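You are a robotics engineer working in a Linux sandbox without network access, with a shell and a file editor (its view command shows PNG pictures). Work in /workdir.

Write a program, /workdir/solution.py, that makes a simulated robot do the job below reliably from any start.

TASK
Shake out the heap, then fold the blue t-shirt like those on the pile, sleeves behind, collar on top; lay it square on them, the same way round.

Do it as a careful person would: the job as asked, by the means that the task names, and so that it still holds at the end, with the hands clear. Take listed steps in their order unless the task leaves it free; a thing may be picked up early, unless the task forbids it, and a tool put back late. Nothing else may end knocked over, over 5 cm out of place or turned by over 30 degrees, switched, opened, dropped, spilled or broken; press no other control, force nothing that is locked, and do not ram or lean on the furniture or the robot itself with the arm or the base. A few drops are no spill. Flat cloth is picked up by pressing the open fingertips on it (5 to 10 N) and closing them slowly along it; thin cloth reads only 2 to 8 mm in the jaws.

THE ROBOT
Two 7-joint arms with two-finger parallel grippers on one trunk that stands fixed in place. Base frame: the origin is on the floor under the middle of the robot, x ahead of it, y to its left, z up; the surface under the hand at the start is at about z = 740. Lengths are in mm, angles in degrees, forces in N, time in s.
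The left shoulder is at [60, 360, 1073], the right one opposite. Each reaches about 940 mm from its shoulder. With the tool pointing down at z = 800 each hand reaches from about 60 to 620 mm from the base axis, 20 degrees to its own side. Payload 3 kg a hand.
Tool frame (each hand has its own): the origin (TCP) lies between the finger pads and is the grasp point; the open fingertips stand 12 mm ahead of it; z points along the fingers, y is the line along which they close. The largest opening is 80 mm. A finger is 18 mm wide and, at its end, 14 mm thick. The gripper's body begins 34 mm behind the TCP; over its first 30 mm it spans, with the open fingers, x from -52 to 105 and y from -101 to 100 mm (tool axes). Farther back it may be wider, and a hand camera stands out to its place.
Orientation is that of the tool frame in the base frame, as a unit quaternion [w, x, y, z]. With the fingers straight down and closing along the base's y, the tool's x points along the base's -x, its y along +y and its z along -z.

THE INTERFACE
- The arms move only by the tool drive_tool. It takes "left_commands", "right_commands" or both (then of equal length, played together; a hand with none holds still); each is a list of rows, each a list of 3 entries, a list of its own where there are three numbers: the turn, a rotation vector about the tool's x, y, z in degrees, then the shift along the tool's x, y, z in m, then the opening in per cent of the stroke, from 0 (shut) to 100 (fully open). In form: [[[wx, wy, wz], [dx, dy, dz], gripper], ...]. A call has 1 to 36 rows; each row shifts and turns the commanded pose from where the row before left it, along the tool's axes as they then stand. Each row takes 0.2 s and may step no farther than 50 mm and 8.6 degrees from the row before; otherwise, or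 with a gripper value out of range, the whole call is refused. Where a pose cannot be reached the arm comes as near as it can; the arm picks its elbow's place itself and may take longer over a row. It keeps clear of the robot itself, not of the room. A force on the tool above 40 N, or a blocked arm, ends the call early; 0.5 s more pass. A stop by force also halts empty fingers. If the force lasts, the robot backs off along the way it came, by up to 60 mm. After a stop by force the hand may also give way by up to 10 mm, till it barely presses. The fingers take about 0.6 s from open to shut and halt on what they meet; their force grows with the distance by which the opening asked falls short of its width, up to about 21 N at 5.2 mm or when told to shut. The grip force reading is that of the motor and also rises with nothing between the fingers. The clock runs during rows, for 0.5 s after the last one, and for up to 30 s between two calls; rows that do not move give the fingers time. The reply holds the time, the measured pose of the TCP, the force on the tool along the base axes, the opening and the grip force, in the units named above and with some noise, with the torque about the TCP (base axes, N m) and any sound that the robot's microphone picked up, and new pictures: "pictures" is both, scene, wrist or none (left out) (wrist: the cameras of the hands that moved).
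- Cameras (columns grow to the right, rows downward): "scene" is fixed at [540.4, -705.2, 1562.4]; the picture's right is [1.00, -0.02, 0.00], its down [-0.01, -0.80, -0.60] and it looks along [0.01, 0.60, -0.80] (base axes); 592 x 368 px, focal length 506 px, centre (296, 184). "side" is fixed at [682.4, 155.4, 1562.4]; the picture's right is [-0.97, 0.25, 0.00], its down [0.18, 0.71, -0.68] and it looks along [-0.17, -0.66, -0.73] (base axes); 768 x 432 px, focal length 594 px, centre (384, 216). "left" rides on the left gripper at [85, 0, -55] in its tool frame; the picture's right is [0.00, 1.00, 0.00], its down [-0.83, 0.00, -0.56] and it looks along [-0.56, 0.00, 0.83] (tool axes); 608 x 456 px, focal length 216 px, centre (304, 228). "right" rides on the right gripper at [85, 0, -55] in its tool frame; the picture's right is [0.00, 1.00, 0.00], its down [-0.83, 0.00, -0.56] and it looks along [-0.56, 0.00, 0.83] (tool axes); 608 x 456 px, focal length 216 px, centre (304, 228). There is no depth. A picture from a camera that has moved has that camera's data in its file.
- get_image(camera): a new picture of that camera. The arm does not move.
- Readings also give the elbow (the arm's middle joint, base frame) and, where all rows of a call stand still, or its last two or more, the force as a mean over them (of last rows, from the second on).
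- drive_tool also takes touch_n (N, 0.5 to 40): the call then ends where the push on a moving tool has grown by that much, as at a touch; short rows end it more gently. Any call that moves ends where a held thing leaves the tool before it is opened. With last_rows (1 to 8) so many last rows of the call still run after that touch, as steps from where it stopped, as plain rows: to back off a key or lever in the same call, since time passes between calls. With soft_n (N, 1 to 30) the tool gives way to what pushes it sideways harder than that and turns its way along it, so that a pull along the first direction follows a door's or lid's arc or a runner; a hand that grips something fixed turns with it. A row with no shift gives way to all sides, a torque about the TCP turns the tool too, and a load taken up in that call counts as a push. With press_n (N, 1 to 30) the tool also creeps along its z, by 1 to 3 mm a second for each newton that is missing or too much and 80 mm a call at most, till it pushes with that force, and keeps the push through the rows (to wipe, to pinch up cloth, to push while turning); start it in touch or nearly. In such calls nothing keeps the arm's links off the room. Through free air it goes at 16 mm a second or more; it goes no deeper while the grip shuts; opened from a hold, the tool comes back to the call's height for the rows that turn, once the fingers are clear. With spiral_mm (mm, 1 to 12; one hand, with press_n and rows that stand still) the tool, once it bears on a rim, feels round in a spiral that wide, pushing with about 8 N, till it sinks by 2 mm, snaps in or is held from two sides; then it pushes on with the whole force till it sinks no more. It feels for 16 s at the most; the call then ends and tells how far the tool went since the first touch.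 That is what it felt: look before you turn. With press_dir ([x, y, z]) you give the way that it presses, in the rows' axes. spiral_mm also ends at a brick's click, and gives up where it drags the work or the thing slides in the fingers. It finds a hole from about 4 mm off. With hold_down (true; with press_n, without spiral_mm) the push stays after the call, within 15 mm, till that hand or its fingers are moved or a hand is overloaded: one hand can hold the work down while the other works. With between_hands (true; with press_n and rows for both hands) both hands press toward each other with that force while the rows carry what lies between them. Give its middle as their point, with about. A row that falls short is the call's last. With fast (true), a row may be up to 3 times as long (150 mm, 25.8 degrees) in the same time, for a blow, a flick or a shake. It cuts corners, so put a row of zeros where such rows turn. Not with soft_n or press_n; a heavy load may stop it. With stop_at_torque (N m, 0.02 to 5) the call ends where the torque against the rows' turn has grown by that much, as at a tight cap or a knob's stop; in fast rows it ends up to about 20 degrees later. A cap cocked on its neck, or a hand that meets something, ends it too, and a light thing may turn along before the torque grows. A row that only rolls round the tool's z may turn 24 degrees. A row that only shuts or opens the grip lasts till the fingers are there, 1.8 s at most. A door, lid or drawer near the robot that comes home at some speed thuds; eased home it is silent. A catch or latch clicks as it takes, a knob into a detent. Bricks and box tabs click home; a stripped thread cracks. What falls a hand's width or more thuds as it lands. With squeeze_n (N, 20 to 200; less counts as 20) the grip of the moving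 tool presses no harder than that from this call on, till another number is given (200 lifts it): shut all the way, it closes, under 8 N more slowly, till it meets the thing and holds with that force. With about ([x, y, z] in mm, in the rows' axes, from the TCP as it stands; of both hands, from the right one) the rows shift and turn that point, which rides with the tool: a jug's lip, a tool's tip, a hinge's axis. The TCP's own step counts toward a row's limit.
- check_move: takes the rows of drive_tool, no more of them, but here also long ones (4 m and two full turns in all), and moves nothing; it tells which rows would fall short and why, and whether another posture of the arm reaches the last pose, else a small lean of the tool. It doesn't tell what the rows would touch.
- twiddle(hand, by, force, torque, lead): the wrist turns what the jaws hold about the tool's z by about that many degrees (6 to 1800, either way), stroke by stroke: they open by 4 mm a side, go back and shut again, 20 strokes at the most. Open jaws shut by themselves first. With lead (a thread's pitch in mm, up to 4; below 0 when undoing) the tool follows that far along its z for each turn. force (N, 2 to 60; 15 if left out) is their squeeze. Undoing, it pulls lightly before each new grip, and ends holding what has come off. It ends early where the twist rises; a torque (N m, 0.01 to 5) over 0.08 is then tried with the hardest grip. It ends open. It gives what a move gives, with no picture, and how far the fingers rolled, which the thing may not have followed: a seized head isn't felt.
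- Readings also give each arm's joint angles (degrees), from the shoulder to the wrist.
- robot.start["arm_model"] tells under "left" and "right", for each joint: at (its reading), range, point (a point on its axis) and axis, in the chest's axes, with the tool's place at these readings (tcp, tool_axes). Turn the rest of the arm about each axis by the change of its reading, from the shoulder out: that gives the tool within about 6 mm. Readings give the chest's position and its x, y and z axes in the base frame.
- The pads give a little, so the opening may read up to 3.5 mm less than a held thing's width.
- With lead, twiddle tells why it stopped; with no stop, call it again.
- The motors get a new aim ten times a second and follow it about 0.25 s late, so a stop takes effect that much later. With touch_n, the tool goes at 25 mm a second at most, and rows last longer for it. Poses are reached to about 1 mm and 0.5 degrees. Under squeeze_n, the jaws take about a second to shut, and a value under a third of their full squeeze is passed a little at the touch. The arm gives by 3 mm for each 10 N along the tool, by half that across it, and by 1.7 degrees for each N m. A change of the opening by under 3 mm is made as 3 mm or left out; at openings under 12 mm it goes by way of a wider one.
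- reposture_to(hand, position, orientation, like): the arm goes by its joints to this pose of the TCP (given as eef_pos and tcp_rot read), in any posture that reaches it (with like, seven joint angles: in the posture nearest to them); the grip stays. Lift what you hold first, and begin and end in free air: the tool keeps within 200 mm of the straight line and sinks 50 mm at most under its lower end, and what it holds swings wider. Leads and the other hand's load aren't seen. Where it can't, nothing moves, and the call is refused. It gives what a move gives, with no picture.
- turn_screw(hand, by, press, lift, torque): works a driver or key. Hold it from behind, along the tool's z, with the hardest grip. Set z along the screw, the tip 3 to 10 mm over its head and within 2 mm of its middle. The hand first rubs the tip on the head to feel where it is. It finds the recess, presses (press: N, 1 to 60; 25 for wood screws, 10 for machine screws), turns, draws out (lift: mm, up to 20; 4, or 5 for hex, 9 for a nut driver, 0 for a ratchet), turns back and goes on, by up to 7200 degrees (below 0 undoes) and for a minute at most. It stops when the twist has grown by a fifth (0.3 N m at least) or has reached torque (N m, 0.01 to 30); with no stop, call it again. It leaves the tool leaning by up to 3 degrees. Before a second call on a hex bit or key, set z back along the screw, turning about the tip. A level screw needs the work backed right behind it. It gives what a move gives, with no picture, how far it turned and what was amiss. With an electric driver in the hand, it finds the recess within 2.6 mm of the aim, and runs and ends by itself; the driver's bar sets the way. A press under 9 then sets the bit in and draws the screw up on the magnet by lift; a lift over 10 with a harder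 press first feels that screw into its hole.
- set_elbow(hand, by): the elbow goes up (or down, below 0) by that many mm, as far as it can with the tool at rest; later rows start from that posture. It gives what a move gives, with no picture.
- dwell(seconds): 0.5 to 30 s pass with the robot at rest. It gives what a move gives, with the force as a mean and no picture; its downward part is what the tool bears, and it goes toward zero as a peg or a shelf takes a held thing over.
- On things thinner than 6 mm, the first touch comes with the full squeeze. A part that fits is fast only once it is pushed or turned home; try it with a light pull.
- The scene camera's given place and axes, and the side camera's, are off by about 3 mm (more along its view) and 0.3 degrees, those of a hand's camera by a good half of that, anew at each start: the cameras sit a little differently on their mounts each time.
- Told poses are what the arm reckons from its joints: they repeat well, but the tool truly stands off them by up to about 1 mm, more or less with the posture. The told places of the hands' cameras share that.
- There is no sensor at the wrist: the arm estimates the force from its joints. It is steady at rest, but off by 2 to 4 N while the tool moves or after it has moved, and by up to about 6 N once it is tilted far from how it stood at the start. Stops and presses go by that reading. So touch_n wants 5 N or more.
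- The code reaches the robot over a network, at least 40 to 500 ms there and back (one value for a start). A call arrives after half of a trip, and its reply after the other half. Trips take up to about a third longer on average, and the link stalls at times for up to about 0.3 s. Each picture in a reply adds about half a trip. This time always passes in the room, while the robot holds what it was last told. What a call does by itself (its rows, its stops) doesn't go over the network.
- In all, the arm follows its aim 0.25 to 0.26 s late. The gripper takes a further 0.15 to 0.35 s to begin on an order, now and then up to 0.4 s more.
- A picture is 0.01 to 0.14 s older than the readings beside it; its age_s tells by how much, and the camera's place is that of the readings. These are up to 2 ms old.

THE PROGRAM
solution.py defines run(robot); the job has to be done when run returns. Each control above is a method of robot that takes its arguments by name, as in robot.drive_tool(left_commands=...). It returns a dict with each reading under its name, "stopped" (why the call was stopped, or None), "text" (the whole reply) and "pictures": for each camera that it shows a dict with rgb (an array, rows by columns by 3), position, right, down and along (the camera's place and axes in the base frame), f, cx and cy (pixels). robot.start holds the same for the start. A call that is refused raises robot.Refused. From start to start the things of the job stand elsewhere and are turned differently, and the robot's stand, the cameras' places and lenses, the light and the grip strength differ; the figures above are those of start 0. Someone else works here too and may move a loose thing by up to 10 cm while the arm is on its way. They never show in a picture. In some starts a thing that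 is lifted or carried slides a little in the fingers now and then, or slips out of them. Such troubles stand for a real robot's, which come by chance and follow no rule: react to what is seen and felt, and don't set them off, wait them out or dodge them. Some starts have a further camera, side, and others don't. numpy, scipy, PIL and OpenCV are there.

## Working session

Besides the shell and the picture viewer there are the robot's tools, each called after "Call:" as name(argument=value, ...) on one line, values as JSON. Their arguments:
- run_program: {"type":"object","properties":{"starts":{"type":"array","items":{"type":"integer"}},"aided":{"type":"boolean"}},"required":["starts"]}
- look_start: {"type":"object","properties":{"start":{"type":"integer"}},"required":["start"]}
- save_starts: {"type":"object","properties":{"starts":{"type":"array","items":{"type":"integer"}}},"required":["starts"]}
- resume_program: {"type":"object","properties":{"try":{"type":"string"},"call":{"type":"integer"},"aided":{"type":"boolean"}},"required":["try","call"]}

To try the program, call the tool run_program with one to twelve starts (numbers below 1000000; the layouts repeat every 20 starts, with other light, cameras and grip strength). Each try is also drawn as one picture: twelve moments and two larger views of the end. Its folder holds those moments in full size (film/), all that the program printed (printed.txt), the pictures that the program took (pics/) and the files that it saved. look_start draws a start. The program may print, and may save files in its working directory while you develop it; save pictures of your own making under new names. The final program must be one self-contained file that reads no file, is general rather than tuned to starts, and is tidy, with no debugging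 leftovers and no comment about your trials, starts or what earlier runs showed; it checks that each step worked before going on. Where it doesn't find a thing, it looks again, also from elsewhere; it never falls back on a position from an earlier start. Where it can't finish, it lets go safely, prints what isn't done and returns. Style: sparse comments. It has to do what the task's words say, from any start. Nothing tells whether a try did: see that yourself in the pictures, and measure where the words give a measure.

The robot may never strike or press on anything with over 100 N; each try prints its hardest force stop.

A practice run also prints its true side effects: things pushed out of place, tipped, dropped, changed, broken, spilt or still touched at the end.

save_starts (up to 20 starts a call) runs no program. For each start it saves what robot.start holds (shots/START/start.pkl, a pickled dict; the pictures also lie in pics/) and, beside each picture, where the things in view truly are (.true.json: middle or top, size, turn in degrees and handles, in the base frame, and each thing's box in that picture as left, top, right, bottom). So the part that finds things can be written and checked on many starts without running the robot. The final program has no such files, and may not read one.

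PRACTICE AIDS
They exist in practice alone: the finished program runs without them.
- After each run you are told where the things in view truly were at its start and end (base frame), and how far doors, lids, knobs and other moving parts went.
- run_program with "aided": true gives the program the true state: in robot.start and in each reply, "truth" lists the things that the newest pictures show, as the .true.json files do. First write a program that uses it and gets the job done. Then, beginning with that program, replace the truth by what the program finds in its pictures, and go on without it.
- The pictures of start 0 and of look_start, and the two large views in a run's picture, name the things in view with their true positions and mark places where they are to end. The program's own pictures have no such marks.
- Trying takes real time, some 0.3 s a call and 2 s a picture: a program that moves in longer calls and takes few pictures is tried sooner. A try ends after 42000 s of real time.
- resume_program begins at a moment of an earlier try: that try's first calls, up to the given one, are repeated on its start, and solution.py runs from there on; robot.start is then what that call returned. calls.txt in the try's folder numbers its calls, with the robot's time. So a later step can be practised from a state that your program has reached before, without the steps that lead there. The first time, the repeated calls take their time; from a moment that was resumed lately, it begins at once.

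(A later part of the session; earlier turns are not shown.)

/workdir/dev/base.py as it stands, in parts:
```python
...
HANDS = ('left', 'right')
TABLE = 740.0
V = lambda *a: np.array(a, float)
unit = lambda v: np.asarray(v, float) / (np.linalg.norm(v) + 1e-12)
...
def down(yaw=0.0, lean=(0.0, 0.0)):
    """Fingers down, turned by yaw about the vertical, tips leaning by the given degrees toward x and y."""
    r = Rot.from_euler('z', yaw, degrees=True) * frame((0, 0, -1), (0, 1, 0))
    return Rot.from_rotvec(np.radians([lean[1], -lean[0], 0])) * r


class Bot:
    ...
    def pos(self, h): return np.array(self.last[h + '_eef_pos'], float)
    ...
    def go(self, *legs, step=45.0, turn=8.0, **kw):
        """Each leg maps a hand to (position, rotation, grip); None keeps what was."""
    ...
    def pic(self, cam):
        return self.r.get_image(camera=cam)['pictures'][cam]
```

Call:
run_program(starts=[3], aided=true)

```text
start 3: the program ran to its end; ended at 19 s after 5 calls; force stops 0; side effects: night tee is still touched; picture: runs/002_start3/film.png
truly, at the start (base frame, mm): blue t-shirt middle [647.0, -259.0, 772.0], its own corners (two of the hem, then the upper outer ends) [[726.0, -255.0, 741.0], [654.0, -264.0, 741.0], [598.0, -161.0, 741.0], [702.0, -336.0, 741.0]], the middle of its top edge [563.0, -237.0, 745.0], 21% lying open; folded pink t-shirt middle [589.0, 163.0, 771.0], turned -88.0 degrees; folded yellow t-shirt middle [592.0, 164.0, 750.0], turned -89.0 degrees
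truly, at the end (base frame, mm): blue t-shirt middle [504.0, -301.0, 1245.0], its own corners (two of the hem, then the upper outer ends) [[562.0, -263.0, 1168.0], [530.0, -305.0, 1235.0], [432.0, -249.0, 1181.0], [564.0, -315.0, 1079.0]], the middle of its top edge [410.0, -307.0, 1217.0], 12% lying open; folded pink t-shirt middle [589.0, 163.0, 771.0], turned -88.0 degrees; folded yellow t-shirt middle [592.0, 164.0, 750.0], turned -89.0 degrees
_force: 31.9
right_joint angles: [0.8, -18.5, 5.4, 104.5, 1.5, 94.0, 5.9]
right_elbow: [37.0, -352.9, 1399.1]
right joints allow a turn about the tool's z of: [120.0, -220.0]
chest position: [-0.0, -0.1, 1073.1]
chest axes: [[1.0, 0.0, -0.0001], [0.0, 1.0, 0.0001], [0.0001, -0.0001, 1.0]] [{'name': 'blue t-shirt', 'centre': [504.0, -301.0, 1244.0], 'corners': [[402.0, -318.0, 1217.0], [607.0, -304.0, 1132.0], [595.0, -267.0, 1214.0], [422.0, -240.0, 1186.0]], 'top_z': 1335.0, 'own_corners': [[557.0, -265.0, 1166.0], [530.0, -306.0, 1234.0], [432.0, -250.0, 1181.0], [561.0, -311.0, 1079.0]], 'lies_open': 0.12, 'neck': [409.0, -306.0, 1217.0]}, {'name': 'folded pink t-shirt', 'centre': [589.0, 163.0, 771.0], 'size': [189.0, 229.0, 21.0], 'yaw': -88.0, 'tilt': 0, 'foot_top_z': [761.0, 782.0]}, {'name': 'folded yellow t-shirt', 'centre': [592.0, 164.0, 750.0], 'size': [189.0, 229.0, 21.0], 'yaw': -89.0, 'tilt': 0, 'foot_top_z': [738.0, 762.0]}]
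[18.6 real 235] n=14 left at [ 419.  100. 1000.] err 1.2 0.3d gap 80.0 F [-0.9, -2.1, 1.3] 
time: 18.6
left_eef_pos: [419.0, 100.3, 1000.5]
left_tcp_rot: [0.475, 0.527, 0.603, -0.366]
left_ft_force: [-0.9, -2.1, 1.3]
left_torque: [0.14, -0.12, 0.1]
left_finger_gap: 80.0
left_gripper_force: 0.1
left_joint angles: [100.4, -72.5, -95.8, 167.4, -14.1, -8.2, -78.7]
left_elbow: [195.1, 644.0, 1160.0]
right_eef_pos: [500.1, -301.3, 1300.4]
right_tcp_rot: [0.0, -0.002, 1.0, -0.002]
right_ft_force: [-0.8, 1.5, -0.7]
right_torque: [-0.13, -0.24, -0.14]
right_finger_gap: 11.4
right_gripper_force: 31.9
right_joint angles: [0.9, -18.5, 5.4, 104.4, 1.5, 94.0, 5.9]
right_elbow: [38.1, -353.1, 1398.8]
left joints allow a turn about the tool's z of: [190.0, -270.0]
chest position: [-0.2, 0.1, 1073.1]
chest axes: [[1.0, -0.0001, 0.0001], [0.0001, 1.0, -0.0001], [-0.0001, 0.0001, 1.0]] [{'name': 'blue t-shirt', 'centre': [504.0, -301.0, 1245.0], 'corners': [[579.0, -330.0, 1253.0], [597.0, -269.0, 1215.0], [422.0, -239.0, 1187.0], [401.0, -317.0, 1218.0]], 'top_z': 1335.0, 'own_corners': [[561.0, -267.0, 1166.0], [530.0, -306.0, 1235.0], [432.0, -249.0, 1182.0], [561.0, -310.0, 1080.0]], 'lies_open': 0.12, 'neck': [408.0, -306.0, 1218.0]}, {'name': 'folded pink t-shirt', 'centre': [589.0, 163.0, 771.0], 'size': [189.0, 229.0, 21.0], 'yaw': -88.0, 'tilt': 0, 'foot_top_z': [761.0, 782.0]}, {'name': 'folded yellow t-shirt', 'centre': [592.0, 164.0, 750.0], 'size': [189.0, 229.0, 21.0], 'yaw': -89.0, 'tilt': 0, 'foot_top_z': [738.0, 762.0]}]
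```

```bash
cd /workdir; ls -R runs | head -60; cat runs/002_start3/calls.txt; grep -v "^left_\|^right_\|^chest" runs/002_start3/printed.txt | cut -c1-250
```

```text
runs:
002_start3

runs/002_start3:
calls.txt
film
film.png
pics
printed.txt
solution.py

runs/002_start3/film:
00_0s.png
01_0s.png
02_4s.png
03_4s.png
04_12s.png
05_12s.png
06_15s.png
07_15s.png
08_19s.png
09_19s.png
10_19s.png
11_19s.png

runs/002_start3/pics:
000_left.json
000_left.png
000_right.json
000_right.png
000_scene.json
000_scene.png
000_side.json
000_side.png
001_left.json
001_left.png
001_right.json
001_right.png
001_scene.json
001_scene.png
002_right.json
002_right.png
003_right.json
003_right.png
005_right.json
005_right.png
005_scene.json
005_scene.png
006_left.json
006_left.png
006_scene.json
006_scene.png
1 4.2 s drive_tool
2 6.7 s drive_tool
3 11.7 s drive_tool
4 15.0 s drive_tool
5 18.6 s drive_tool
/workdir/runs/002_start3 ['.link', 'solution.py', 'printed.txt', 'pics'] True 2
[4.2 real 4] n=14 left at [ 400.  150. 1100.] err 0.6 0.0d gap 80.0 F [-0.9, -1.2, 0.6] | right at [ 646. -261.  901.] err 2.3 0.1d gap 80.0 F [-0.6, 1.3, 0.3] 
time: 4.2
left joints allow a turn about the tool's z of: [300.0, -140.0]
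right joints allow a turn about the tool's z of: [140.0, -250.0]
[6.7 real 27] n=5 right at [ 648. -257.  789.] err 1.8 0.0d gap 80.0 F [-1.0, 0.8, -0.1] 
[11.7 real 110] n=7 right at [ 647. -258.  789.] err 0.9 0.3d gap 11.5 F [-0.5, 0.5, 1.3] 
time: 11.7
right joints allow a turn about the tool's z of: [140.0, -260.0]
[15.0 real 171] n=13 right at [ 500. -302. 1300.] err 1.7 0.2d gap 11.4 F [-0.2, -0.3, 1.1] 
time: 15.0
right joints allow a turn about the tool's z of: [120.0, -220.0]
[18.6 real 235] n=14 left at [ 419.  100. 1000.] err 1.2 0.3d gap 80.0 F [-0.9, -2.1, 1.3] 
time: 18.6
left joints allow a turn about the tool's z of: [190.0, -270.0]
```

View /workdir/runs/002_start3/film.png

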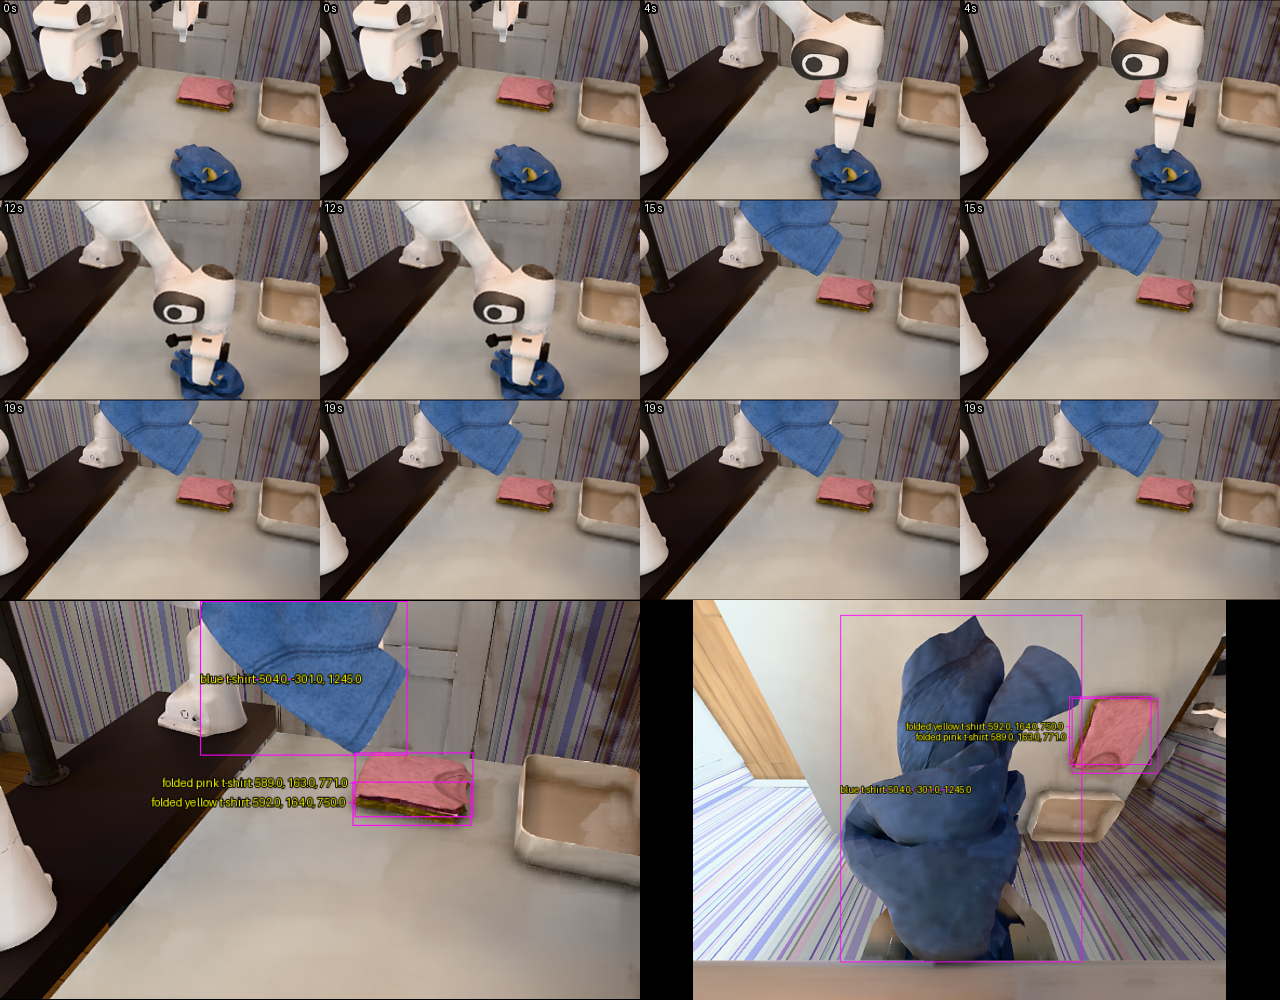

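```bash
cd /workdir; python3 - <<'E'
import cv2,numpy as np
d='runs/002_start3/pics/'
im=[cv2.imread(d+n+'.png') for n in ('001_right','002_right','003_right','006_left')]
cv2.imwrite('view/a.png',np.vstack([np.hstack(im[:2]),np.hstack(im[2:])]))
E
ls -la runs/002_start3; cat runs/002_start3/pics/006_left.json; sed -n 1,30p runs/002_start3/printed.txt | cut -c1-200
```

```text
total 1160
drwxr-xr-x 4 agent agent    4096 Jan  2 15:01 .
drwxr-xr-x 3 agent agent    4096 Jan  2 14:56 ..
-rw-r--r-- 1 agent agent      98 Jan  1  1970 calls.txt
drwxr-xr-x 2 agent agent    4096 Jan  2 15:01 film
-rw-r--r-- 1 agent agent 1150208 Jan  1  1970 film.png
drwxr-xr-x 2 agent agent    4096 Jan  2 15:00 pics
-rw-r--r-- 1 agent agent    5140 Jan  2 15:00 printed.txt
-rw-r--r-- 1 agent agent    4385 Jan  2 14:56 solution.py
{"position": [409.7, 176.5, 935.5], "right": [0.9825, 0.1764, 0.061], "down": [-0.1113, 0.2913, 0.9502], "along": [0.1497, -0.9402, 0.3058], "f": 215.8, "cx": 304.0, "cy": 228.0, "age_s": 0.028}/workdir/runs/002_start3 ['.link', 'solution.py', 'printed.txt', 'pics'] True 2
[4.2 real 4] n=14 left at [ 400.  150. 1100.] err 0.6 0.0d gap 80.0 F [-0.9, -1.2, 0.6] | right at [ 646. -261.  901.] err 2.3 0.1d gap 80.0 F [-0.6, 1.3, 0.3] 
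time: 4.2
left_eef_pos: [400.4, 149.7, 1100.4]
left_tcp_rot: [0.0, 0.0, 1.0, 0.0]
left_ft_force: [-0.9, -1.2, 0.6]
left_torque: [0.05, -0.11, 0.08]
left_finger_gap: 80.0
left_gripper_force: 0.1
left_joint angles: [30.3, -27.3, 1.2, 141.8, 0.6, 65.5, 31.2]
left_elbow: [-3.2, 395.1, 1392.1]
right_eef_pos: [646.5, -260.8, 901.4]
right_tcp_rot: [0.0, -0.001, 1.0, 0.0]
right_ft_force: [-0.6, 1.3, 0.3]
right_torque: [-0.16, -0.26, -0.27]
right_finger_gap: 80.0
right_gripper_force: 0.1
right_joint angles: [2.8, 20.9, 7.0, 117.4, -3.7, 41.9, 12.0]
right_elbow: [248.0, -341.0, 1339.0]
left joints allow a turn about the tool's z of: [300.0, -140.0]
right joints allow a turn about the tool's z of: [140.0, -250.0]
chest position: [-0.1, -0.0, 1073.1]
chest axes: [[1.0, 0.0001, 0.0], [-0.0001, 1.0, 0.0], [0.0, 0.0, 1.0]]
[6.7 real 27] n=5 right at [ 648. -257.  789.] err 1.8 0.0d gap 80.0 F [-1.0, 0.8, -0.1] 
[11.7 real 110] n=7 right at [ 647. -258.  789.] err 0.9 0.3d gap 11.5 F [-0.5, 0.5, 1.3] 
time: 11.7
left_eef_pos: [400.5, 149.7, 1100.4]
left_tcp_rot: [0.0, 0.0, 1.0, 0.0]
left_ft_force: [-0.7, -1.5, 0.4]
left_mean force: [-0.7, -1.5, 0.4]
```

View /workdir/view/a.png

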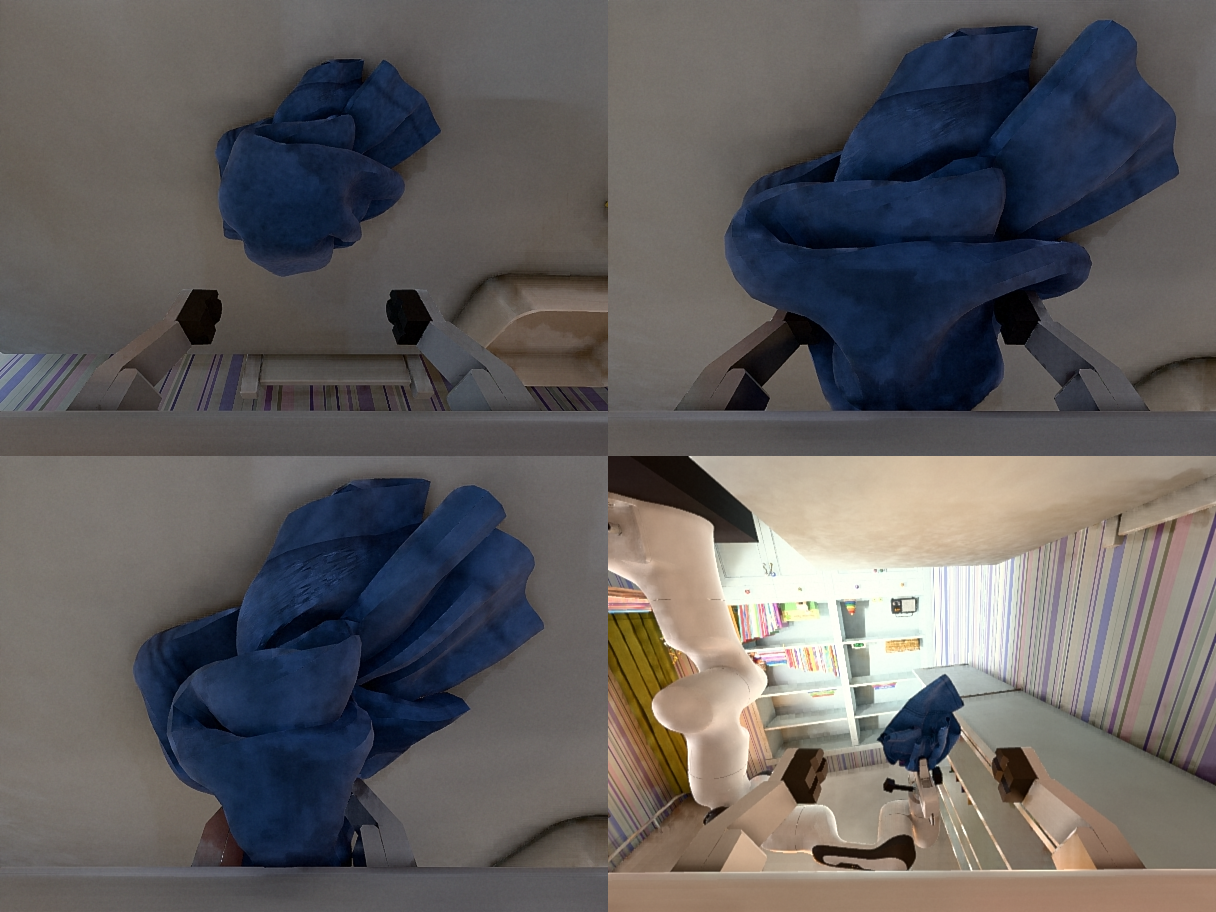

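```bash
cd /workdir; cat > dev/vis.py <<'E'

RES = 2.0
X1, Y1, NX, NY = 1020.0, 420.0, 420, 690     # the map: rows run toward -x, columns toward -y


def to_px(p):
    p = np.asarray(p, float)
    return np.stack([(Y1 - p[..., 1]) / RES, (X1 - p[..., 0]) / RES], -1)


def to_mm(q):
    q = np.asarray(q, float)
    return np.stack([X1 - q[..., 1] * RES, Y1 - q[..., 0] * RES], -1)


GRID = to_mm(np.stack(np.meshgrid(np.arange(NY), np.arange(NX)), -1))


def project(pic, pts):
    d = np.asarray(pts, float) - np.asarray(pic['position'])
    depth = np.maximum(d @ np.asarray(pic['along']), 1e-3)
    return np.stack([d @ np.asarray(pic['right']) / depth * pic['f'] + pic['cx'] - .5,
                     d @ np.asarray(pic['down']) / depth * pic['f'] + pic['cy'] - .5], -1)


def overhead(pic, z=TABLE + 4):
    uv = project(pic, np.dstack([GRID, np.full(GRID.shape[:2], z)])).clip(-1e4, 1e4).astype('f4')
    rgb = cv2.remap(pic['rgb'], uv[..., 0], uv[..., 1], cv2.INTER_LINEAR)
    h, w = pic['rgb'].shape[:2]
    u, v = uv[..., 0], uv[..., 1]
    seen = (u >= 1) & (u < w - 2) & (v >= 1) & (v < h - 2)
    if pic['f'] < 300:
        seen &= (v < 278) | ((v < 385) & (abs(u - 304) < 68))
    return rgb, seen


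def blueness(rgb, seen):
    c = np.log(cv2.GaussianBlur(rgb.astype('f4'), (0, 0), .6) + 4)
    b = c[..., 2] - c[..., 0]
    on = seen & (GRID[..., 0] > 230) & (GRID[..., 1] > -800) & (GRID[..., 1] < 280)
    pale = on & (c[..., 0] >= np.percentile(c[..., 0][on], 50))
    return b - np.median(b[pale])


def shirt_mask(pic):
    rgb, seen = overhead(pic)
    m = (blueness(rgb, seen) > .45) & seen & (GRID[..., 0] < 1000) & (GRID[..., 1] > -920)
    m = cv2.morphologyEx(m.astype('u1'), cv2.MORPH_OPEN, np.ones((3, 3), 'u1'))
    cs = cv2.findContours(m, cv2.RETR_EXTERNAL, cv2.CHAIN_APPROX_NONE)[0]
    out = np.zeros_like(m)
    if cs:
        cv2.drawContours(out, [max(cs, key=cv2.contourArea)], -1, 1, -1)
    return out, rgb, seen
E
cat > dev/t_seg.py <<'E'
exec(open('dev/base.py').read()+open('dev/vis.py').read())
import pickle
rows=[]
for i in range(20):
    s=pickle.load(open(f'shots/{i}/start.pkl','rb'))
    p=s['pictures']['left']
    m,rgb,seen=shirt_mask(p); b=blueness(rgb,seen)
    inner=cv2.erode(m,np.ones((7,7)))>0; outer=(cv2.dilate(m,np.ones((9,9)))==0)&seen&(GRID[...,0]<1000)&(GRID[...,1]>-800)&(GRID[...,1]<280)
    print(i,np.percentile(b[inner],[1,5,50,95]).round(2),np.percentile(b[outer],[50,99,99.9]).round(2), np.median(rgb[inner],0))
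    cv2.drawContours(rgb,cv2.findContours(m,0,1)[0],-1,(255,0,0),1)
    rows.append(rgb[100:280,240:480])
cv2.imwrite('view/a.png',np.vstack([np.hstack(rows[i:i+5]) for i in range(0,20,5)])[...,::-1])
E
python3 dev/t_seg.py
cat > dev/kin.py <<'E'
import pickle
_S=pickle.load(open('/workdir/shots/0/start.pkl','rb'))
def fk(h,q,M=_S['arm_model']):
    m=M[h]; R=np.eye(3); t=np.zeros(3); pts=[];ax=[]
    for j in range(7):
        a=R@np.array(m['axis'][j]); p=R@np.array(m['point'][j])+t; pts.append(p); ax.append(a)
        Q=Rot.from_rotvec(a*np.radians(q[j]-m['at'][j])).as_matrix()
        R=Q@R; t=Q@(t-p)+p
    o=np.array([0,0,1073.])
    return R@np.array(m['tcp'])+t+o, R@np.array(m['tool_axes']).T, np.array(pts)+o, np.array(ax)
def ik(h,p,r,q0=None):
    m=_S['arm_model'][h]; q=np.array(m['at'] if q0 is None else q0,float); lim=np.array(m['range'])
    for it in range(80):
        c,R,pts,ax=fk(h,q)
        e=np.r_[p-c,200*(r*Rot.from_matrix(R).inv()).as_rotvec()]
        if np.linalg.norm(e)<.5: break
        J=np.vstack([np.cross(ax,c-pts).T,200*ax.T])
        n=np.linalg.norm(e); e*=min(1,80/n)
        q=np.clip(q+np.degrees(J.T@np.linalg.solve(J@J.T+300*np.eye(6),e)),lim[:,0],lim[:,1])
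    c,R,pts,ax=fk(h,q)
    return q,np.linalg.norm(p-c),np.degrees((r*Rot.from_matrix(R).inv()).magnitude())
E
python3 - <<'E'
exec(open('/workdir/dev/base.py').read()+open('/workdir/dev/kin.py').read())
for lean in (0,15,30):
  print('lean',lean)
  for x in range(800,200,-100):
    s=''
    for y in range(100,-650,-50):
        d=unit(V(x-60,y-360))
        q,e,a=ik('left',V(x,y,752),down(-30,d*lean)); s+=' %4d'%(q[3] if e<2 else -e)
    print(x,s)
  print('   ',''.join(' %4d'%y for y in range(100,-650,-50)))
E
```

```text
0 [-0.71  0.02  0.78  1.28] [-0.02  0.07  0.08] [ 73. 115. 170.]
1 [-0.63  0.07  0.75  1.21] [-0.01  0.09  0.12] [ 79. 108. 149.]
2 [0.54 0.6  0.87 1.34] [-0.01  0.08  0.14] [ 53.  79. 114.]
3 [0.51 0.61 0.86 1.33] [-0.    0.09  0.12] [ 60.  79. 109.]
4 [0.51 0.6  0.74 1.09] [-0.01  0.05  0.09] [ 86. 112. 159.]
5 [-0.73  0.16  0.75  1.25] [-0.01  0.04  0.06] [ 69.  95. 135.]
6 [0.51 0.66 0.96 1.93] [-0.02  0.16  0.19] [38. 64. 99.]
7 [0.51 0.57 0.77 1.41] [-0.    0.06  0.46] [ 78. 107. 151.]
8 [0.51 0.59 0.7  1.2 ] [-0.    0.06  0.07] [ 88. 117. 166.]
9 [-0.8  -0.21  0.75  1.52] [-0.02  0.11  0.12] [ 94. 125. 174.]
10 [0.47 0.52 0.68 0.95] [-0.01  0.04  0.04] [ 91. 107. 143.]
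11 [-0.97 -0.15  0.8   1.43] [-0.01  0.07  0.08] [ 69.  89. 119.]
12 [0.52 0.58 0.75 1.23] [-0.    0.11  0.12] [ 89. 120. 165.]
13 [0.53 0.6  0.83 1.55] [-0.02  0.07  0.27] [ 57.  85. 130.]
14 [0.52 0.59 0.74 1.31] [-0.01  0.04  0.05] [ 75. 104. 145.]
15 [0.61 0.69 0.82 1.33] [-0.03  0.07  0.08] [ 65.  95. 144.]
16 [0.58 0.68 0.86 1.48] [0.   0.07 0.09] [ 58.  96. 148.]
17 [0.5  0.57 0.84 1.86] [-0.03  0.08  0.12] [ 50.  73. 113.]
18 [0.54 0.6  0.76 1.58] [-0.    0.06  0.24] [ 66.  91. 138.]
19 [-0.93  0.17  0.76  1.63] [-0.01  0.07  0.08] [ 65.  91. 126.]
lean 0
800    49   -2  -22  -54  -96 -130 -177 -159 -211 -208 -310 -388 -367 -357 -472
700    90   83   75   64   46  -18  -62 -113 -173 -162 -222 -262 -357 -303 -427
600   113  108  101   93   84   72   54  -13 -120 -169 -159 -183 -210 -302 -385
500   132  126  120  113  104   94   83   67   40  -34 -155 -187 -161 -304 -308
400   147  141  135  127  119  110   99   87   71   47  -35 -106 -186 -242 -275
300   160  153  146  138  130  121  111   99   86   68   34 -103 -170 -229 -229
      100   50    0  -50 -100 -150 -200 -250 -300 -350 -400 -450 -500 -550 -600
lean 15
800    73   65   54   26  -41  -52 -107 -113 -263 -194 -275 -235 -351 -384 -391
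700   102   96   90   81   71   57   -4  -50 -141 -156 -185 -196 -280 -252 -362
600   122  117  112  105   97   87   75   58   -7  -46 -178 -159 -246 -245 -304
500   139  134  128  122  114  106   96   84   69   44  -37 -128 -149 -201 -263
400   153  148  142  135  128  119  110   99   87   71   46  -38  -86 -123 -170
300   165  159  153  146  138  129  120  110   98   85   67   26  -95 -125 -222
      100   50    0  -50 -100 -150 -200 -250 -300 -350 -400 -450 -500 -550 -600
lean 30
800    83   77   69   58   38  -24  -51 -195 -112 -198 -212 -269 -255 -297 -357
700   108  103   97   90   82   71   55   -9  -47 -105 -128 -155 -210 -239 -285
600   126  122  117  111  103   95   85   72   54  -22 -114 -122 -169 -220 -273
500   142  138  133  127  120  112  103   93   80   64   -2  -67 -101 -188 -227
400   -38  -20   -3  139  132  125  116  106   95   82   65   -3  -64 -177 -174
300   -82  -58  -34  -12  142  134  126  116  106   93   79   59  -18 -104 -140
      100   50    0  -50 -100 -150 -200 -250 -300 -350 -400 -450 -500 -550 -600
```

View /workdir/view/a.png

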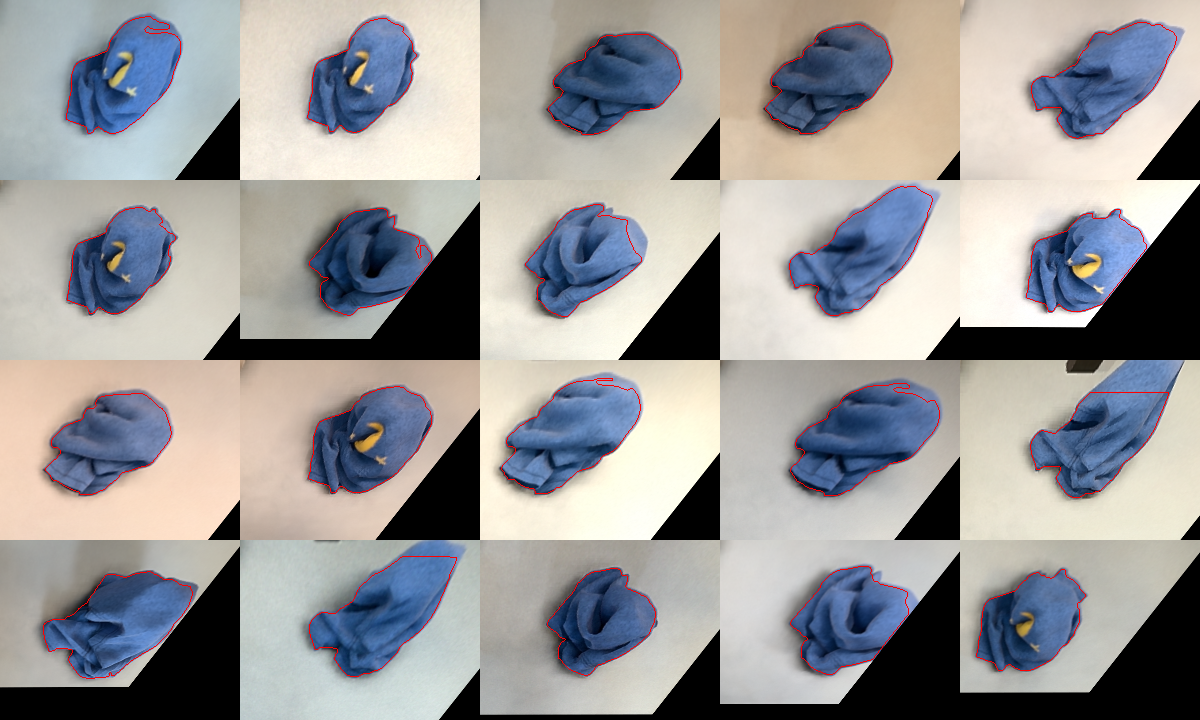

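```bash
cd /workdir; sed -i 's/> .45) & seen/> .32) \& seen/' dev/vis.py; cat > dev/e2.py <<'E'

def truth(b, tag=''):
    for t in b.last.get('truth', []):
        if t['name'].startswith('blue'):
            print('   truth', tag, t['own_corners'], 'neck', t['neck'], 'open', t['lies_open'], 'top', t['top_z'])


def outline(m):
    return to_mm(max(cv2.findContours(m, cv2.RETR_EXTERNAL, cv2.CHAIN_APPROX_NONE)[0], key=len)[:, 0])


def tip(m, p, r=40):
    near = (np.linalg.norm(GRID - p, axis=-1) < r) & (m > 0)
    return near.sum() * RES ** 2 / (math.pi * r * r), unit(p - GRID[near].mean(0))


def wrap(a, half=90):
    return (a + half) % (2 * half) - half


def pinch(b, h, p, yaw, opening=50):
    r = down(yaw)
    b.go({h: (V(*p, 860), r, opening)}, {h: (V(*p, 762),), 'step': 35})
    b.go({h: (), 'n': 4}, press_n=7)
    b.go({h: (None, None, 0)}, press_n=7, pictures='wrist')


def shake(b, h, amp=60, n=3):
    p = b.pos(h)
    legs = []
    for i in range(n):
        legs += [{h: (p - V(0, 0, amp),)}, {h: (p,)}]
    b.go(*legs, {'n': 3}, step=150, fast=True, pictures='none')


def run(robot):
    print('clock', time.time())
    b = Bot(robot)
    r = b.go({'left': (V(480, 230, 1180), down(-90, (0, -55))), 'right': (V(480, -300, 1150), down(0))}, pictures='wrist')
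    m, rgb, seen = shirt_mask(r['pictures']['right'])
    for c in ('left', 'right'):
        m2, _, s2 = shirt_mask(robot.start['pictures'][c])
        m &= (m2 > 0) | ~s2
    pts = outline(m)[::3]
    c = GRID[m > 0].mean(0)
    score = [tip(m, p)[0] - np.linalg.norm(p - c) / 1000 + (p[0] > 690) for p in pts]
    p = pts[np.argmin(score)]
    for k in range(2):
        out = tip(m, p)[1]
        cv2.drawContours(rgb, cv2.findContours(m, 0, 1)[0], -1, (255, 0, 0), 1)
        cv2.circle(rgb, tuple(to_px(p).astype(int)), 4, (0, 255, 0))
        cv2.imwrite(f'map{k}.png', rgb[..., ::-1])
        print('tip', p, out)
        pinch(b, 'right', p - out * 18, wrap(math.degrees(math.atan2(out[1], out[0]))))
        truth(b, 'pinched')
        q = b.pos('right')
        b.go({'right': (q + V(0, 0, 100),)}, {'right': (V(480, -180, 1340),)})
        b.last = robot.get_image(camera='left'); truth(b, 'hung')
        shake(b, 'right', 100, 2)
        b.last = robot.get_image(camera='left'); truth(b, 'shaken')
        b.go({'right': (V(480, -200, 1200),)}, {'right': (V(480, -600, 800),)}, {'right': (V(480, -700, 775),)}, {'right': (None, None, 100)},
             {'right': (V(480, -700, 880),)}, {'right': (V(380, -420, 1150), down(0))}, pictures='both')
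        truth(b, 'laid')
        m, rgb, seen = shirt_mask(b.last['pictures']['right'])
        pts = outline(m)
        p = pts[np.argmax(np.linalg.norm(pts - V(480, -700), axis=1))]
    cv2.imwrite(f'map2.png', rgb[..., ::-1])
    robot.dwell(seconds=3); print(time.time() - b.t0)
    robot.dwell(seconds=3); print(time.time() - b.t0)
    print('clock', time.time())
E
cat dev/base.py dev/vis.py dev/e2.py > solution.py
cat > dev/fake.py <<'E'
"""A stand-in robot with no physics: catches crashes, refused rows and poses out of reach."""
import sys,pickle,copy
exec(open('/workdir/dev/base.py').read()+open('/workdir/dev/kin.py').read())
class Fake:
    class Refused(Exception): pass
    def __init__(s,i):
        s.start=pickle.load(open(f'/workdir/shots/{i}/start.pkl','rb')); s.st=copy.deepcopy(s.start); s.q={h:s.start[h+'_joint angles'] for h in HANDS}
    def get_image(s,camera): return copy.deepcopy(s.st)
    def dwell(s,seconds): return copy.deepcopy(s.st)
    def drive_tool(s,pictures='none',fast=False,**kw):
        for h in HANDS:
            rows=kw.get(h+'_commands')
            if not rows: continue
            assert len(rows)<=36
            p=np.array(s.st[h+'_eef_pos']); q=s.st[h+'_tcp_rot']; r=Rot.from_quat(q[1:]+q[:1])
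            for w,d,g in rows:
                k=3 if fast else 1
                assert np.linalg.norm(d)<=.05*k and np.linalg.norm(w)<=8.6*k and 0<=g<=100,(w,d,g)
                p=p+r.apply(d)*1000; r=r*Rot.from_rotvec(w,degrees=True)
                s.q[h],e,a=ik(h,p,r,s.q[h])
                if e>3 or a>2: print('   UNREACHED',h,p.round(),round(e),round(a),s.q[h].round())
            x=r.as_quat().tolist(); s.st[h+'_eef_pos']=p.tolist(); s.st[h+'_tcp_rot']=x[3:]+x[:3]; s.st[h+'_finger_gap']=max(4,g*.8)
        s.st['time']+=len(kw.get('left_commands') or kw['right_commands'])*.2+.7
        return copy.deepcopy(s.st)
if __name__=='__main__':
    import os; g={}; exec(open('/workdir/solution.py').read(),g); os.makedirs('/tmp/fake',exist_ok=True); os.chdir('/tmp/fake'); g['run'](Fake(int(sys.argv[1])))
E
python3 dev/fake.py 0
```

```text
clock 1798916564.1552603
[3.3 real 0] n=13 left at [ 480.  230. 1180.] err 0.0 0.0d gap 80.0 F [0.0, 0.0, 0.0] | right at [ 480. -300. 1150.] err 0.0 0.0d gap 80.0 F [0.0, 0.0, 0.0] 
tip [ 586. -190.] [-0.44178639  0.89712028]
[6.2 real 1] n=11 right at [ 594. -206.  762.] err 0.0 0.0d gap 40.0 F [0.0, 0.0, 0.0] 
[7.7 real 1] n=4 right at [ 594. -206.  762.] err 0.0 0.0d gap 40.0 F [0.0, 0.0, 0.0] 
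[8.6 real 1] n=1 right at [ 594. -206.  762.] err 0.0 0.0d gap 4 F [0.0, 0.0, 0.0] 
[12.1 real 1] n=14 right at [ 480. -180. 1340.] err 0.0 0.0d gap 4 F [0.0, 0.0, 0.0] 
[14.2 real 1] n=7 right at [ 480. -180. 1340.] err 0.0 0.0d gap 4 F [0.0, 0.0, 0.0] 
[21.5 real 1] n=33 right at [ 380. -420. 1150.] err 0.0 0.0d gap 80.0 F [0.0, 0.0, 0.0] 
tip [ 766. -160.] [0.62458811 0.78095435]
[25.2 real 1] n=15 right at [ 755. -174.  762.] err 0.0 0.0d gap 40.0 F [0.0, 0.0, 0.0] 
[26.7 real 1] n=4 right at [ 755. -174.  762.] err 0.0 0.0d gap 40.0 F [0.0, 0.0, 0.0] 
[27.6 real 1] n=1 right at [ 755. -174.  762.] err 0.0 0.0d gap 4 F [0.0, 0.0, 0.0] 
[31.5 real 1] n=16 right at [ 480. -180. 1340.] err 0.0 0.0d gap 4 F [0.0, 0.0, 0.0] 
[33.6 real 1] n=7 right at [ 480. -180. 1340.] err 0.0 0.0d gap 4 F [0.0, 0.0, 0.0] 
[40.9 real 1] n=33 right at [ 380. -420. 1150.] err 0.0 0.0d gap 80.0 F [0.0, 0.0, 0.0] 
1.2726874351501465
1.2731149196624756
clock 1798916565.42841
```

Call:
run_program(starts=[0,2,4,6], aided=true)

```text
start 0: the program crashed; ended at 19 s after 6 calls; force stops 0; side effects: night tee is still touched; picture: runs/003_start0/film.png
truly, at the start (base frame, mm): blue t-shirt middle [653.0, -291.0, 772.0], its own corners (two of the hem, then the upper outer ends) [[574.0, -295.0, 741.0], [646.0, -286.0, 741.0], [702.0, -389.0, 741.0], [598.0, -214.0, 741.0]], the middle of its top edge [737.0, -313.0, 745.0], 20% lying open; folded pink t-shirt middle [602.0, 95.0, 771.0], turned -100.0 degrees; folded yellow t-shirt middle [604.0, 89.0, 750.0], turned -101.0 degrees; washing basket middle [883.0, 101.0, 770.0], turned -95.0 degrees
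truly, at the end (base frame, mm): blue t-shirt middle [486.0, -194.0, 1074.0], its own corners (two of the hem, then the upper outer ends) [[519.0, -137.0, 1024.0], [440.0, -231.0, 853.0], [489.0, -191.0, 869.0], [482.0, -183.0, 1324.0]], the middle of its top edge [573.0, -165.0, 1093.0], 12% lying open; folded pink t-shirt middle [602.0, 95.0, 771.0], turned -100.0 degrees
clock 1798916596.4785817
[4.0 real 4] n=13 left at [ 480.  230. 1180.] err 0.5 0.4d gap 80.1 F [-1.2, -0.1, 1.0] | right at [ 480. -300. 1150.] err 0.4 0.2d gap 80.1 F [-0.8, 0.3, -0.4] 
tip [ 584. -192.] [-0.51930304  0.85459017]
[8.0 real 11] n=11 right at [ 592. -208.  761.] err 1.6 0.3d gap 40.3 F [-0.7, 0.1, 1.2] 
[9.6 real 27] n=4 right at [ 592. -208.  756.] err 5.6 0.1d gap 40.3 F [1.4, 0.0, 0.8] 
[15.3 real 105] n=1 right at [ 594. -208.  754.] err 2.2 0.1d gap 3.9 F [0.3, -0.7, 6.7] 
   truth pinched [[574.0, -295.0, 741.0], [646.0, -286.0, 741.0], [702.0, -389.0, 741.0], [596.0, -212.0, 742.0]] neck [737.0, -313.0, 745.0] open 0.2 top 850.0
[19.1 real 150] n=15 right at [ 479. -180. 1336.] err 3.9 0.2d gap 3.9 F [0.7, -0.4, 0.1] 
   truth hung [[516.0, -134.0, 1025.0], [423.0, -221.0, 855.0], [480.0, -182.0, 870.0], [482.0, -183.0, 1325.0]] neck [568.0, -163.0, 1092.0] open 0.13 top 1337.0
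Traceback (most recent call last):
  File "solution.py", line 187, in run
    shake(b, 'right', 100, 2)
    ~~~~~^^^^^^^^^^^^^^^^^^^^
  File "solution.py", line 157, in shake
    p = b.pos(h)
  File "solution.py", line 29, in pos
    def pos(self, h): return np.array(self.last[h + '_eef_pos'], float)
                                      ~~~~~~~~~^^^^^^^^^^^^^^^^
KeyError: 'right_eef_pos'

start 2: the program crashed; ended at 19 s after 6 calls; force stops 0; side effects: night tee is still touched; picture: runs/003_start2/film.png
truly, at the start (base frame, mm): blue t-shirt middle [647.0, -309.0, 772.0], its own corners (two of the hem, then the upper outer ends) [[726.0, -305.0, 741.0], [654.0, -314.0, 741.0], [598.0, -211.0, 741.0], [702.0, -386.0, 741.0]], the middle of its top edge [563.0, -287.0, 745.0], 21% lying open; folded pink t-shirt middle [588.0, 101.0, 771.0], turned -83.0 degrees; folded yellow t-shirt middle [592.0, 107.0, 750.0], turned -84.0 degrees
truly, at the end (base frame, mm): blue t-shirt middle [472.0, -193.0, 1073.0], its own corners (two of the hem, then the upper outer ends) [[399.0, -135.0, 865.0], [535.0, -237.0, 1015.0], [481.0, -176.0, 1327.0], [493.0, -177.0, 871.0]], the middle of its top edge [570.0, -210.0, 1110.0], 10% lying open; folded pink t-shirt middle [588.0, 101.0, 771.0], turned -83.0 degrees
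clock 1798916596.694887
[3.5 real 4] n=13 left at [ 480.  230. 1180.] err 0.4 0.2d gap 80.0 F [1.9, -1.2, -0.9] | right at [ 481. -300. 1149.] err 1.3 0.2d gap 80.0 F [0.4, 0.9, -2.1] 
tip [ 600. -196.] [-0.07964752  0.99682309]
[8.0 real 13] n=14 right at [ 602. -214.  762.] err 0.3 0.6d gap 40.0 F [0.2, 1.7, 0.7] 
[9.4 real 31] n=4 right at [ 602. -213.  756.] err 6.5 0.2d gap 40.0 F [-1.0, -0.6, 6.7] 
[15.1 real 97] n=1 right at [ 602. -213.  756.] err 0.2 0.3d gap 4.1 F [-0.4, -1.8, 6.7] 
   truth pinched [[726.0, -305.0, 741.0], [654.0, -313.0, 741.0], [603.0, -210.0, 746.0], [702.0, -386.0, 741.0]] neck [563.0, -287.0, 745.0] open 0.2 top 850.0
[18.9 real 147] n=15 right at [ 480. -180. 1337.] err 3.3 0.2d gap 3.9 F [1.4, 0.1, -0.9] 
   truth hung [[390.0, -139.0, 866.0], [540.0, -236.0, 1017.0], [480.0, -176.0, 1326.0], [494.0, -183.0, 872.0]] neck [568.0, -226.0, 1111.0] open 0.1 top 1337.0
Traceback (most recent call last):
  File "solution.py", line 187, in run
    shake(b, 'right', 100, 2)
    ~~~~~^^^^^^^^^^^^^^^^^^^^
  File "solution.py", line 157, in shake
    p = b.pos(h)
  File "solution.py", line 29, in pos
    def pos(self, h): return np.array(self.last[h + '_eef_pos'], float)
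                                      ~~~~~~~~~^^^^^^^^^^^^^^^^
KeyError: 'right_eef_pos'

start 4: the program crashed; ended at 16 s after 6 calls; force stops 0; side effects: night tee is still touched; picture: runs/003_start4/film.png
truly, at the start (base frame, mm): blue t-shirt middle [650.0, -313.0, 775.0], its own corners (two of the hem, then the upper outer ends) [[643.0, -357.0, 741.0], [623.0, -307.0, 742.0], [640.0, -197.0, 741.0], [708.0, -353.0, 741.0]], the middle of its top edge [651.0, -283.0, 796.0], 18% lying open; folded pink t-shirt middle [597.0, 127.0, 771.0], turned -85.0 degrees; folded yellow t-shirt middle [601.0, 131.0, 750.0], turned -86.0 degrees; washing basket middle [879.0, 92.0, 770.0], turned -87.0 degrees
truly, at the end (base frame, mm): blue t-shirt middle [503.0, -202.0, 1114.0], its own corners (two of the hem, then the upper outer ends) [[483.0, -164.0, 911.0], [576.0, -195.0, 1075.0], [483.0, -175.0, 1312.0], [487.0, -259.0, 920.0]], the middle of its top edge [564.0, -203.0, 1135.0], 10% lying open; folded pink t-shirt middle [597.0, 127.0, 771.0], turned -85.0 degrees
clock 1798916596.050165
[3.3 real 4] n=13 left at [ 479.  230. 1180.] err 0.9 0.5d gap 80.0 F [-0.5, -3.1, 0.8] | right at [ 480. -300. 1150.] err 0.5 0.1d gap 80.0 F [0.6, -1.9, -0.1] 
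tip [ 602. -212.] [-0.84640497  0.53253979]
[7.5 real 13] n=11 right at [ 617. -221.  762.] err 0.7 0.5d gap 40.0 F [-0.1, 0.5, 0.3] 
[9.2 real 35] n=4 right at [ 618. -220.  756.] err 5.8 0.2d gap 40.0 F [-0.4, 0.1, 7.0] 
[11.2 real 67] n=1 right at [ 618. -221.  756.] err 0.9 0.4d gap 7.4 F [1.5, 0.8, 8.2] 
   truth pinched [[643.0, -357.0, 741.0], [623.0, -307.0, 742.0], [625.0, -216.0, 741.0], [708.0, -353.0, 741.0]] neck [654.0, -276.0, 786.0] open 0.18 top 852.0
[15.2 real 129] n=15 right at [ 480. -179. 1338.] err 2.1 0.2d gap 7.1 F [1.5, 0.5, -2.8] 
   truth hung [[448.0, -158.0, 915.0], [565.0, -184.0, 1072.0], [483.0, -175.0, 1312.0], [469.0, -245.0, 919.0]] neck [556.0, -195.0, 1132.0] open 0.11 top 1342.0
Traceback (most recent call last):
  File "solution.py", line 187, in run
    shake(b, 'right', 100, 2)
    ~~~~~^^^^^^^^^^^^^^^^^^^^
  File "solution.py", line 157, in shake
    p = b.pos(h)
  File "solution.py", line 29, in pos
    def pos(self, h): return np.array(self.last[h + '_eef_pos'], float)
                                      ~~~~~~~~~^^^^^^^^^^^^^^^^
KeyError: 'right_eef_pos'

start 6: the program crashed; ended at 17 s after 6 calls; force stops 0; side effects: night tee is still touched; picture: runs/003_start6/film.png
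truly, at the start (base frame, mm): blue t-shirt middle [650.0, -287.0, 775.0], its own corners (two of the hem, then the upper outer ends) [[657.0, -243.0, 741.0], [677.0, -293.0, 742.0], [659.0, -403.0, 741.0], [592.0, -247.0, 741.0]], the middle of its top edge [649.0, -317.0, 796.0], 19% lying open; folded pink t-shirt middle [598.0, 113.0, 771.0], turned -100.0 degrees; folded yellow t-shirt middle [599.0, 107.0, 750.0], turned -101.0 degrees; washing basket middle [889.0, 110.0, 770.0], turned -83.0 degrees
truly, at the end (base frame, mm): blue t-shirt middle [497.0, -168.0, 1097.0], its own corners (two of the hem, then the upper outer ends) [[537.0, -211.0, 877.0], [476.0, -153.0, 1028.0], [475.0, -187.0, 1329.0], [474.0, -126.0, 917.0]], the middle of its top edge [432.0, -174.0, 1156.0], 10% lying open; folded pink t-shirt middle [598.0, 113.0, 771.0], turned -100.0 degrees
clock 1798916596.0784378
[3.3 real 4] n=13 left at [ 480.  230. 1180.] err 0.2 0.4d gap 80.1 F [0.1, -0.1, -1.4] | right at [ 480. -299. 1150.] err 0.9 0.2d gap 80.1 F [0.5, 0.8, -1.9] 
tip [ 650. -402.] [-0.71152201 -0.70266381]
[7.7 real 15] n=11 right at [ 663. -391.  762.] err 1.5 0.2d gap 40.3 F [1.5, -0.1, -4.0] 
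[9.3 real 41] n=4 right at [ 664. -391.  755.] err 6.4 0.4d gap 40.5 F [-2.0, 2.3, 6.8] 
[12.3 real 90] n=1 right at [ 664. -390.  755.] err 0.5 0.5d gap 5.1 F [-1.4, 1.4, 8.5] 
   truth pinched [[657.0, -243.0, 741.0], [677.0, -293.0, 742.0], [658.0, -399.0, 748.0], [592.0, -247.0, 741.0]] neck [651.0, -320.0, 790.0] open 0.18 top 851.0
[16.5 real 145] n=16 right at [ 482. -179. 1336.] err 4.6 0.4d gap 5.1 F [1.9, 2.1, -2.5] 
   truth hung [[514.0, -173.0, 875.0], [468.0, -145.0, 1029.0], [475.0, -187.0, 1329.0], [458.0, -116.0, 919.0]] neck [434.0, -178.0, 1157.0] open 0.09 top 1343.0
Traceback (most recent call last):
  File "solution.py", line 187, in run
    shake(b, 'right', 100, 2)
    ~~~~~^^^^^^^^^^^^^^^^^^^^
  File "solution.py", line 157, in shake
    p = b.pos(h)
  File "solution.py", line 29, in pos
    def pos(self, h): return np.array(self.last[h + '_eef_pos'], float)
                                      ~~~~~~~~~^^^^^^^^^^^^^^^^
KeyError: 'right_eef_pos'
```

```bash
cd /workdir; ls runs/003_start0/pics; python3 - <<'E'
import cv2,numpy as np,glob
rows=[]
for s in (0,2,4,6):
    d=f'runs/003_start{s}/'
    a=cv2.imread(sorted(glob.glob(d+'pics/*left.png'))[-1])[::-1,::-1][40:440,150:460]
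    b=cv2.imread(sorted(glob.glob(d+'pics/*right.png'))[-1])[40:440,100:500]
    c=cv2.resize(cv2.imread(d+'map0.png')[90:290,260:460],(400,400))
    rows.append(np.hstack([c,b,a]))
cv2.imwrite('view/a.png',np.vstack(rows))
E
```

```text
000_left.json
000_left.png
000_right.json
000_right.png
000_scene.json
000_scene.png
000_side.json
000_side.png
001_left.json
001_left.png
001_right.json
001_right.png
005_right.json
005_right.png
008_left.json
008_left.png
```

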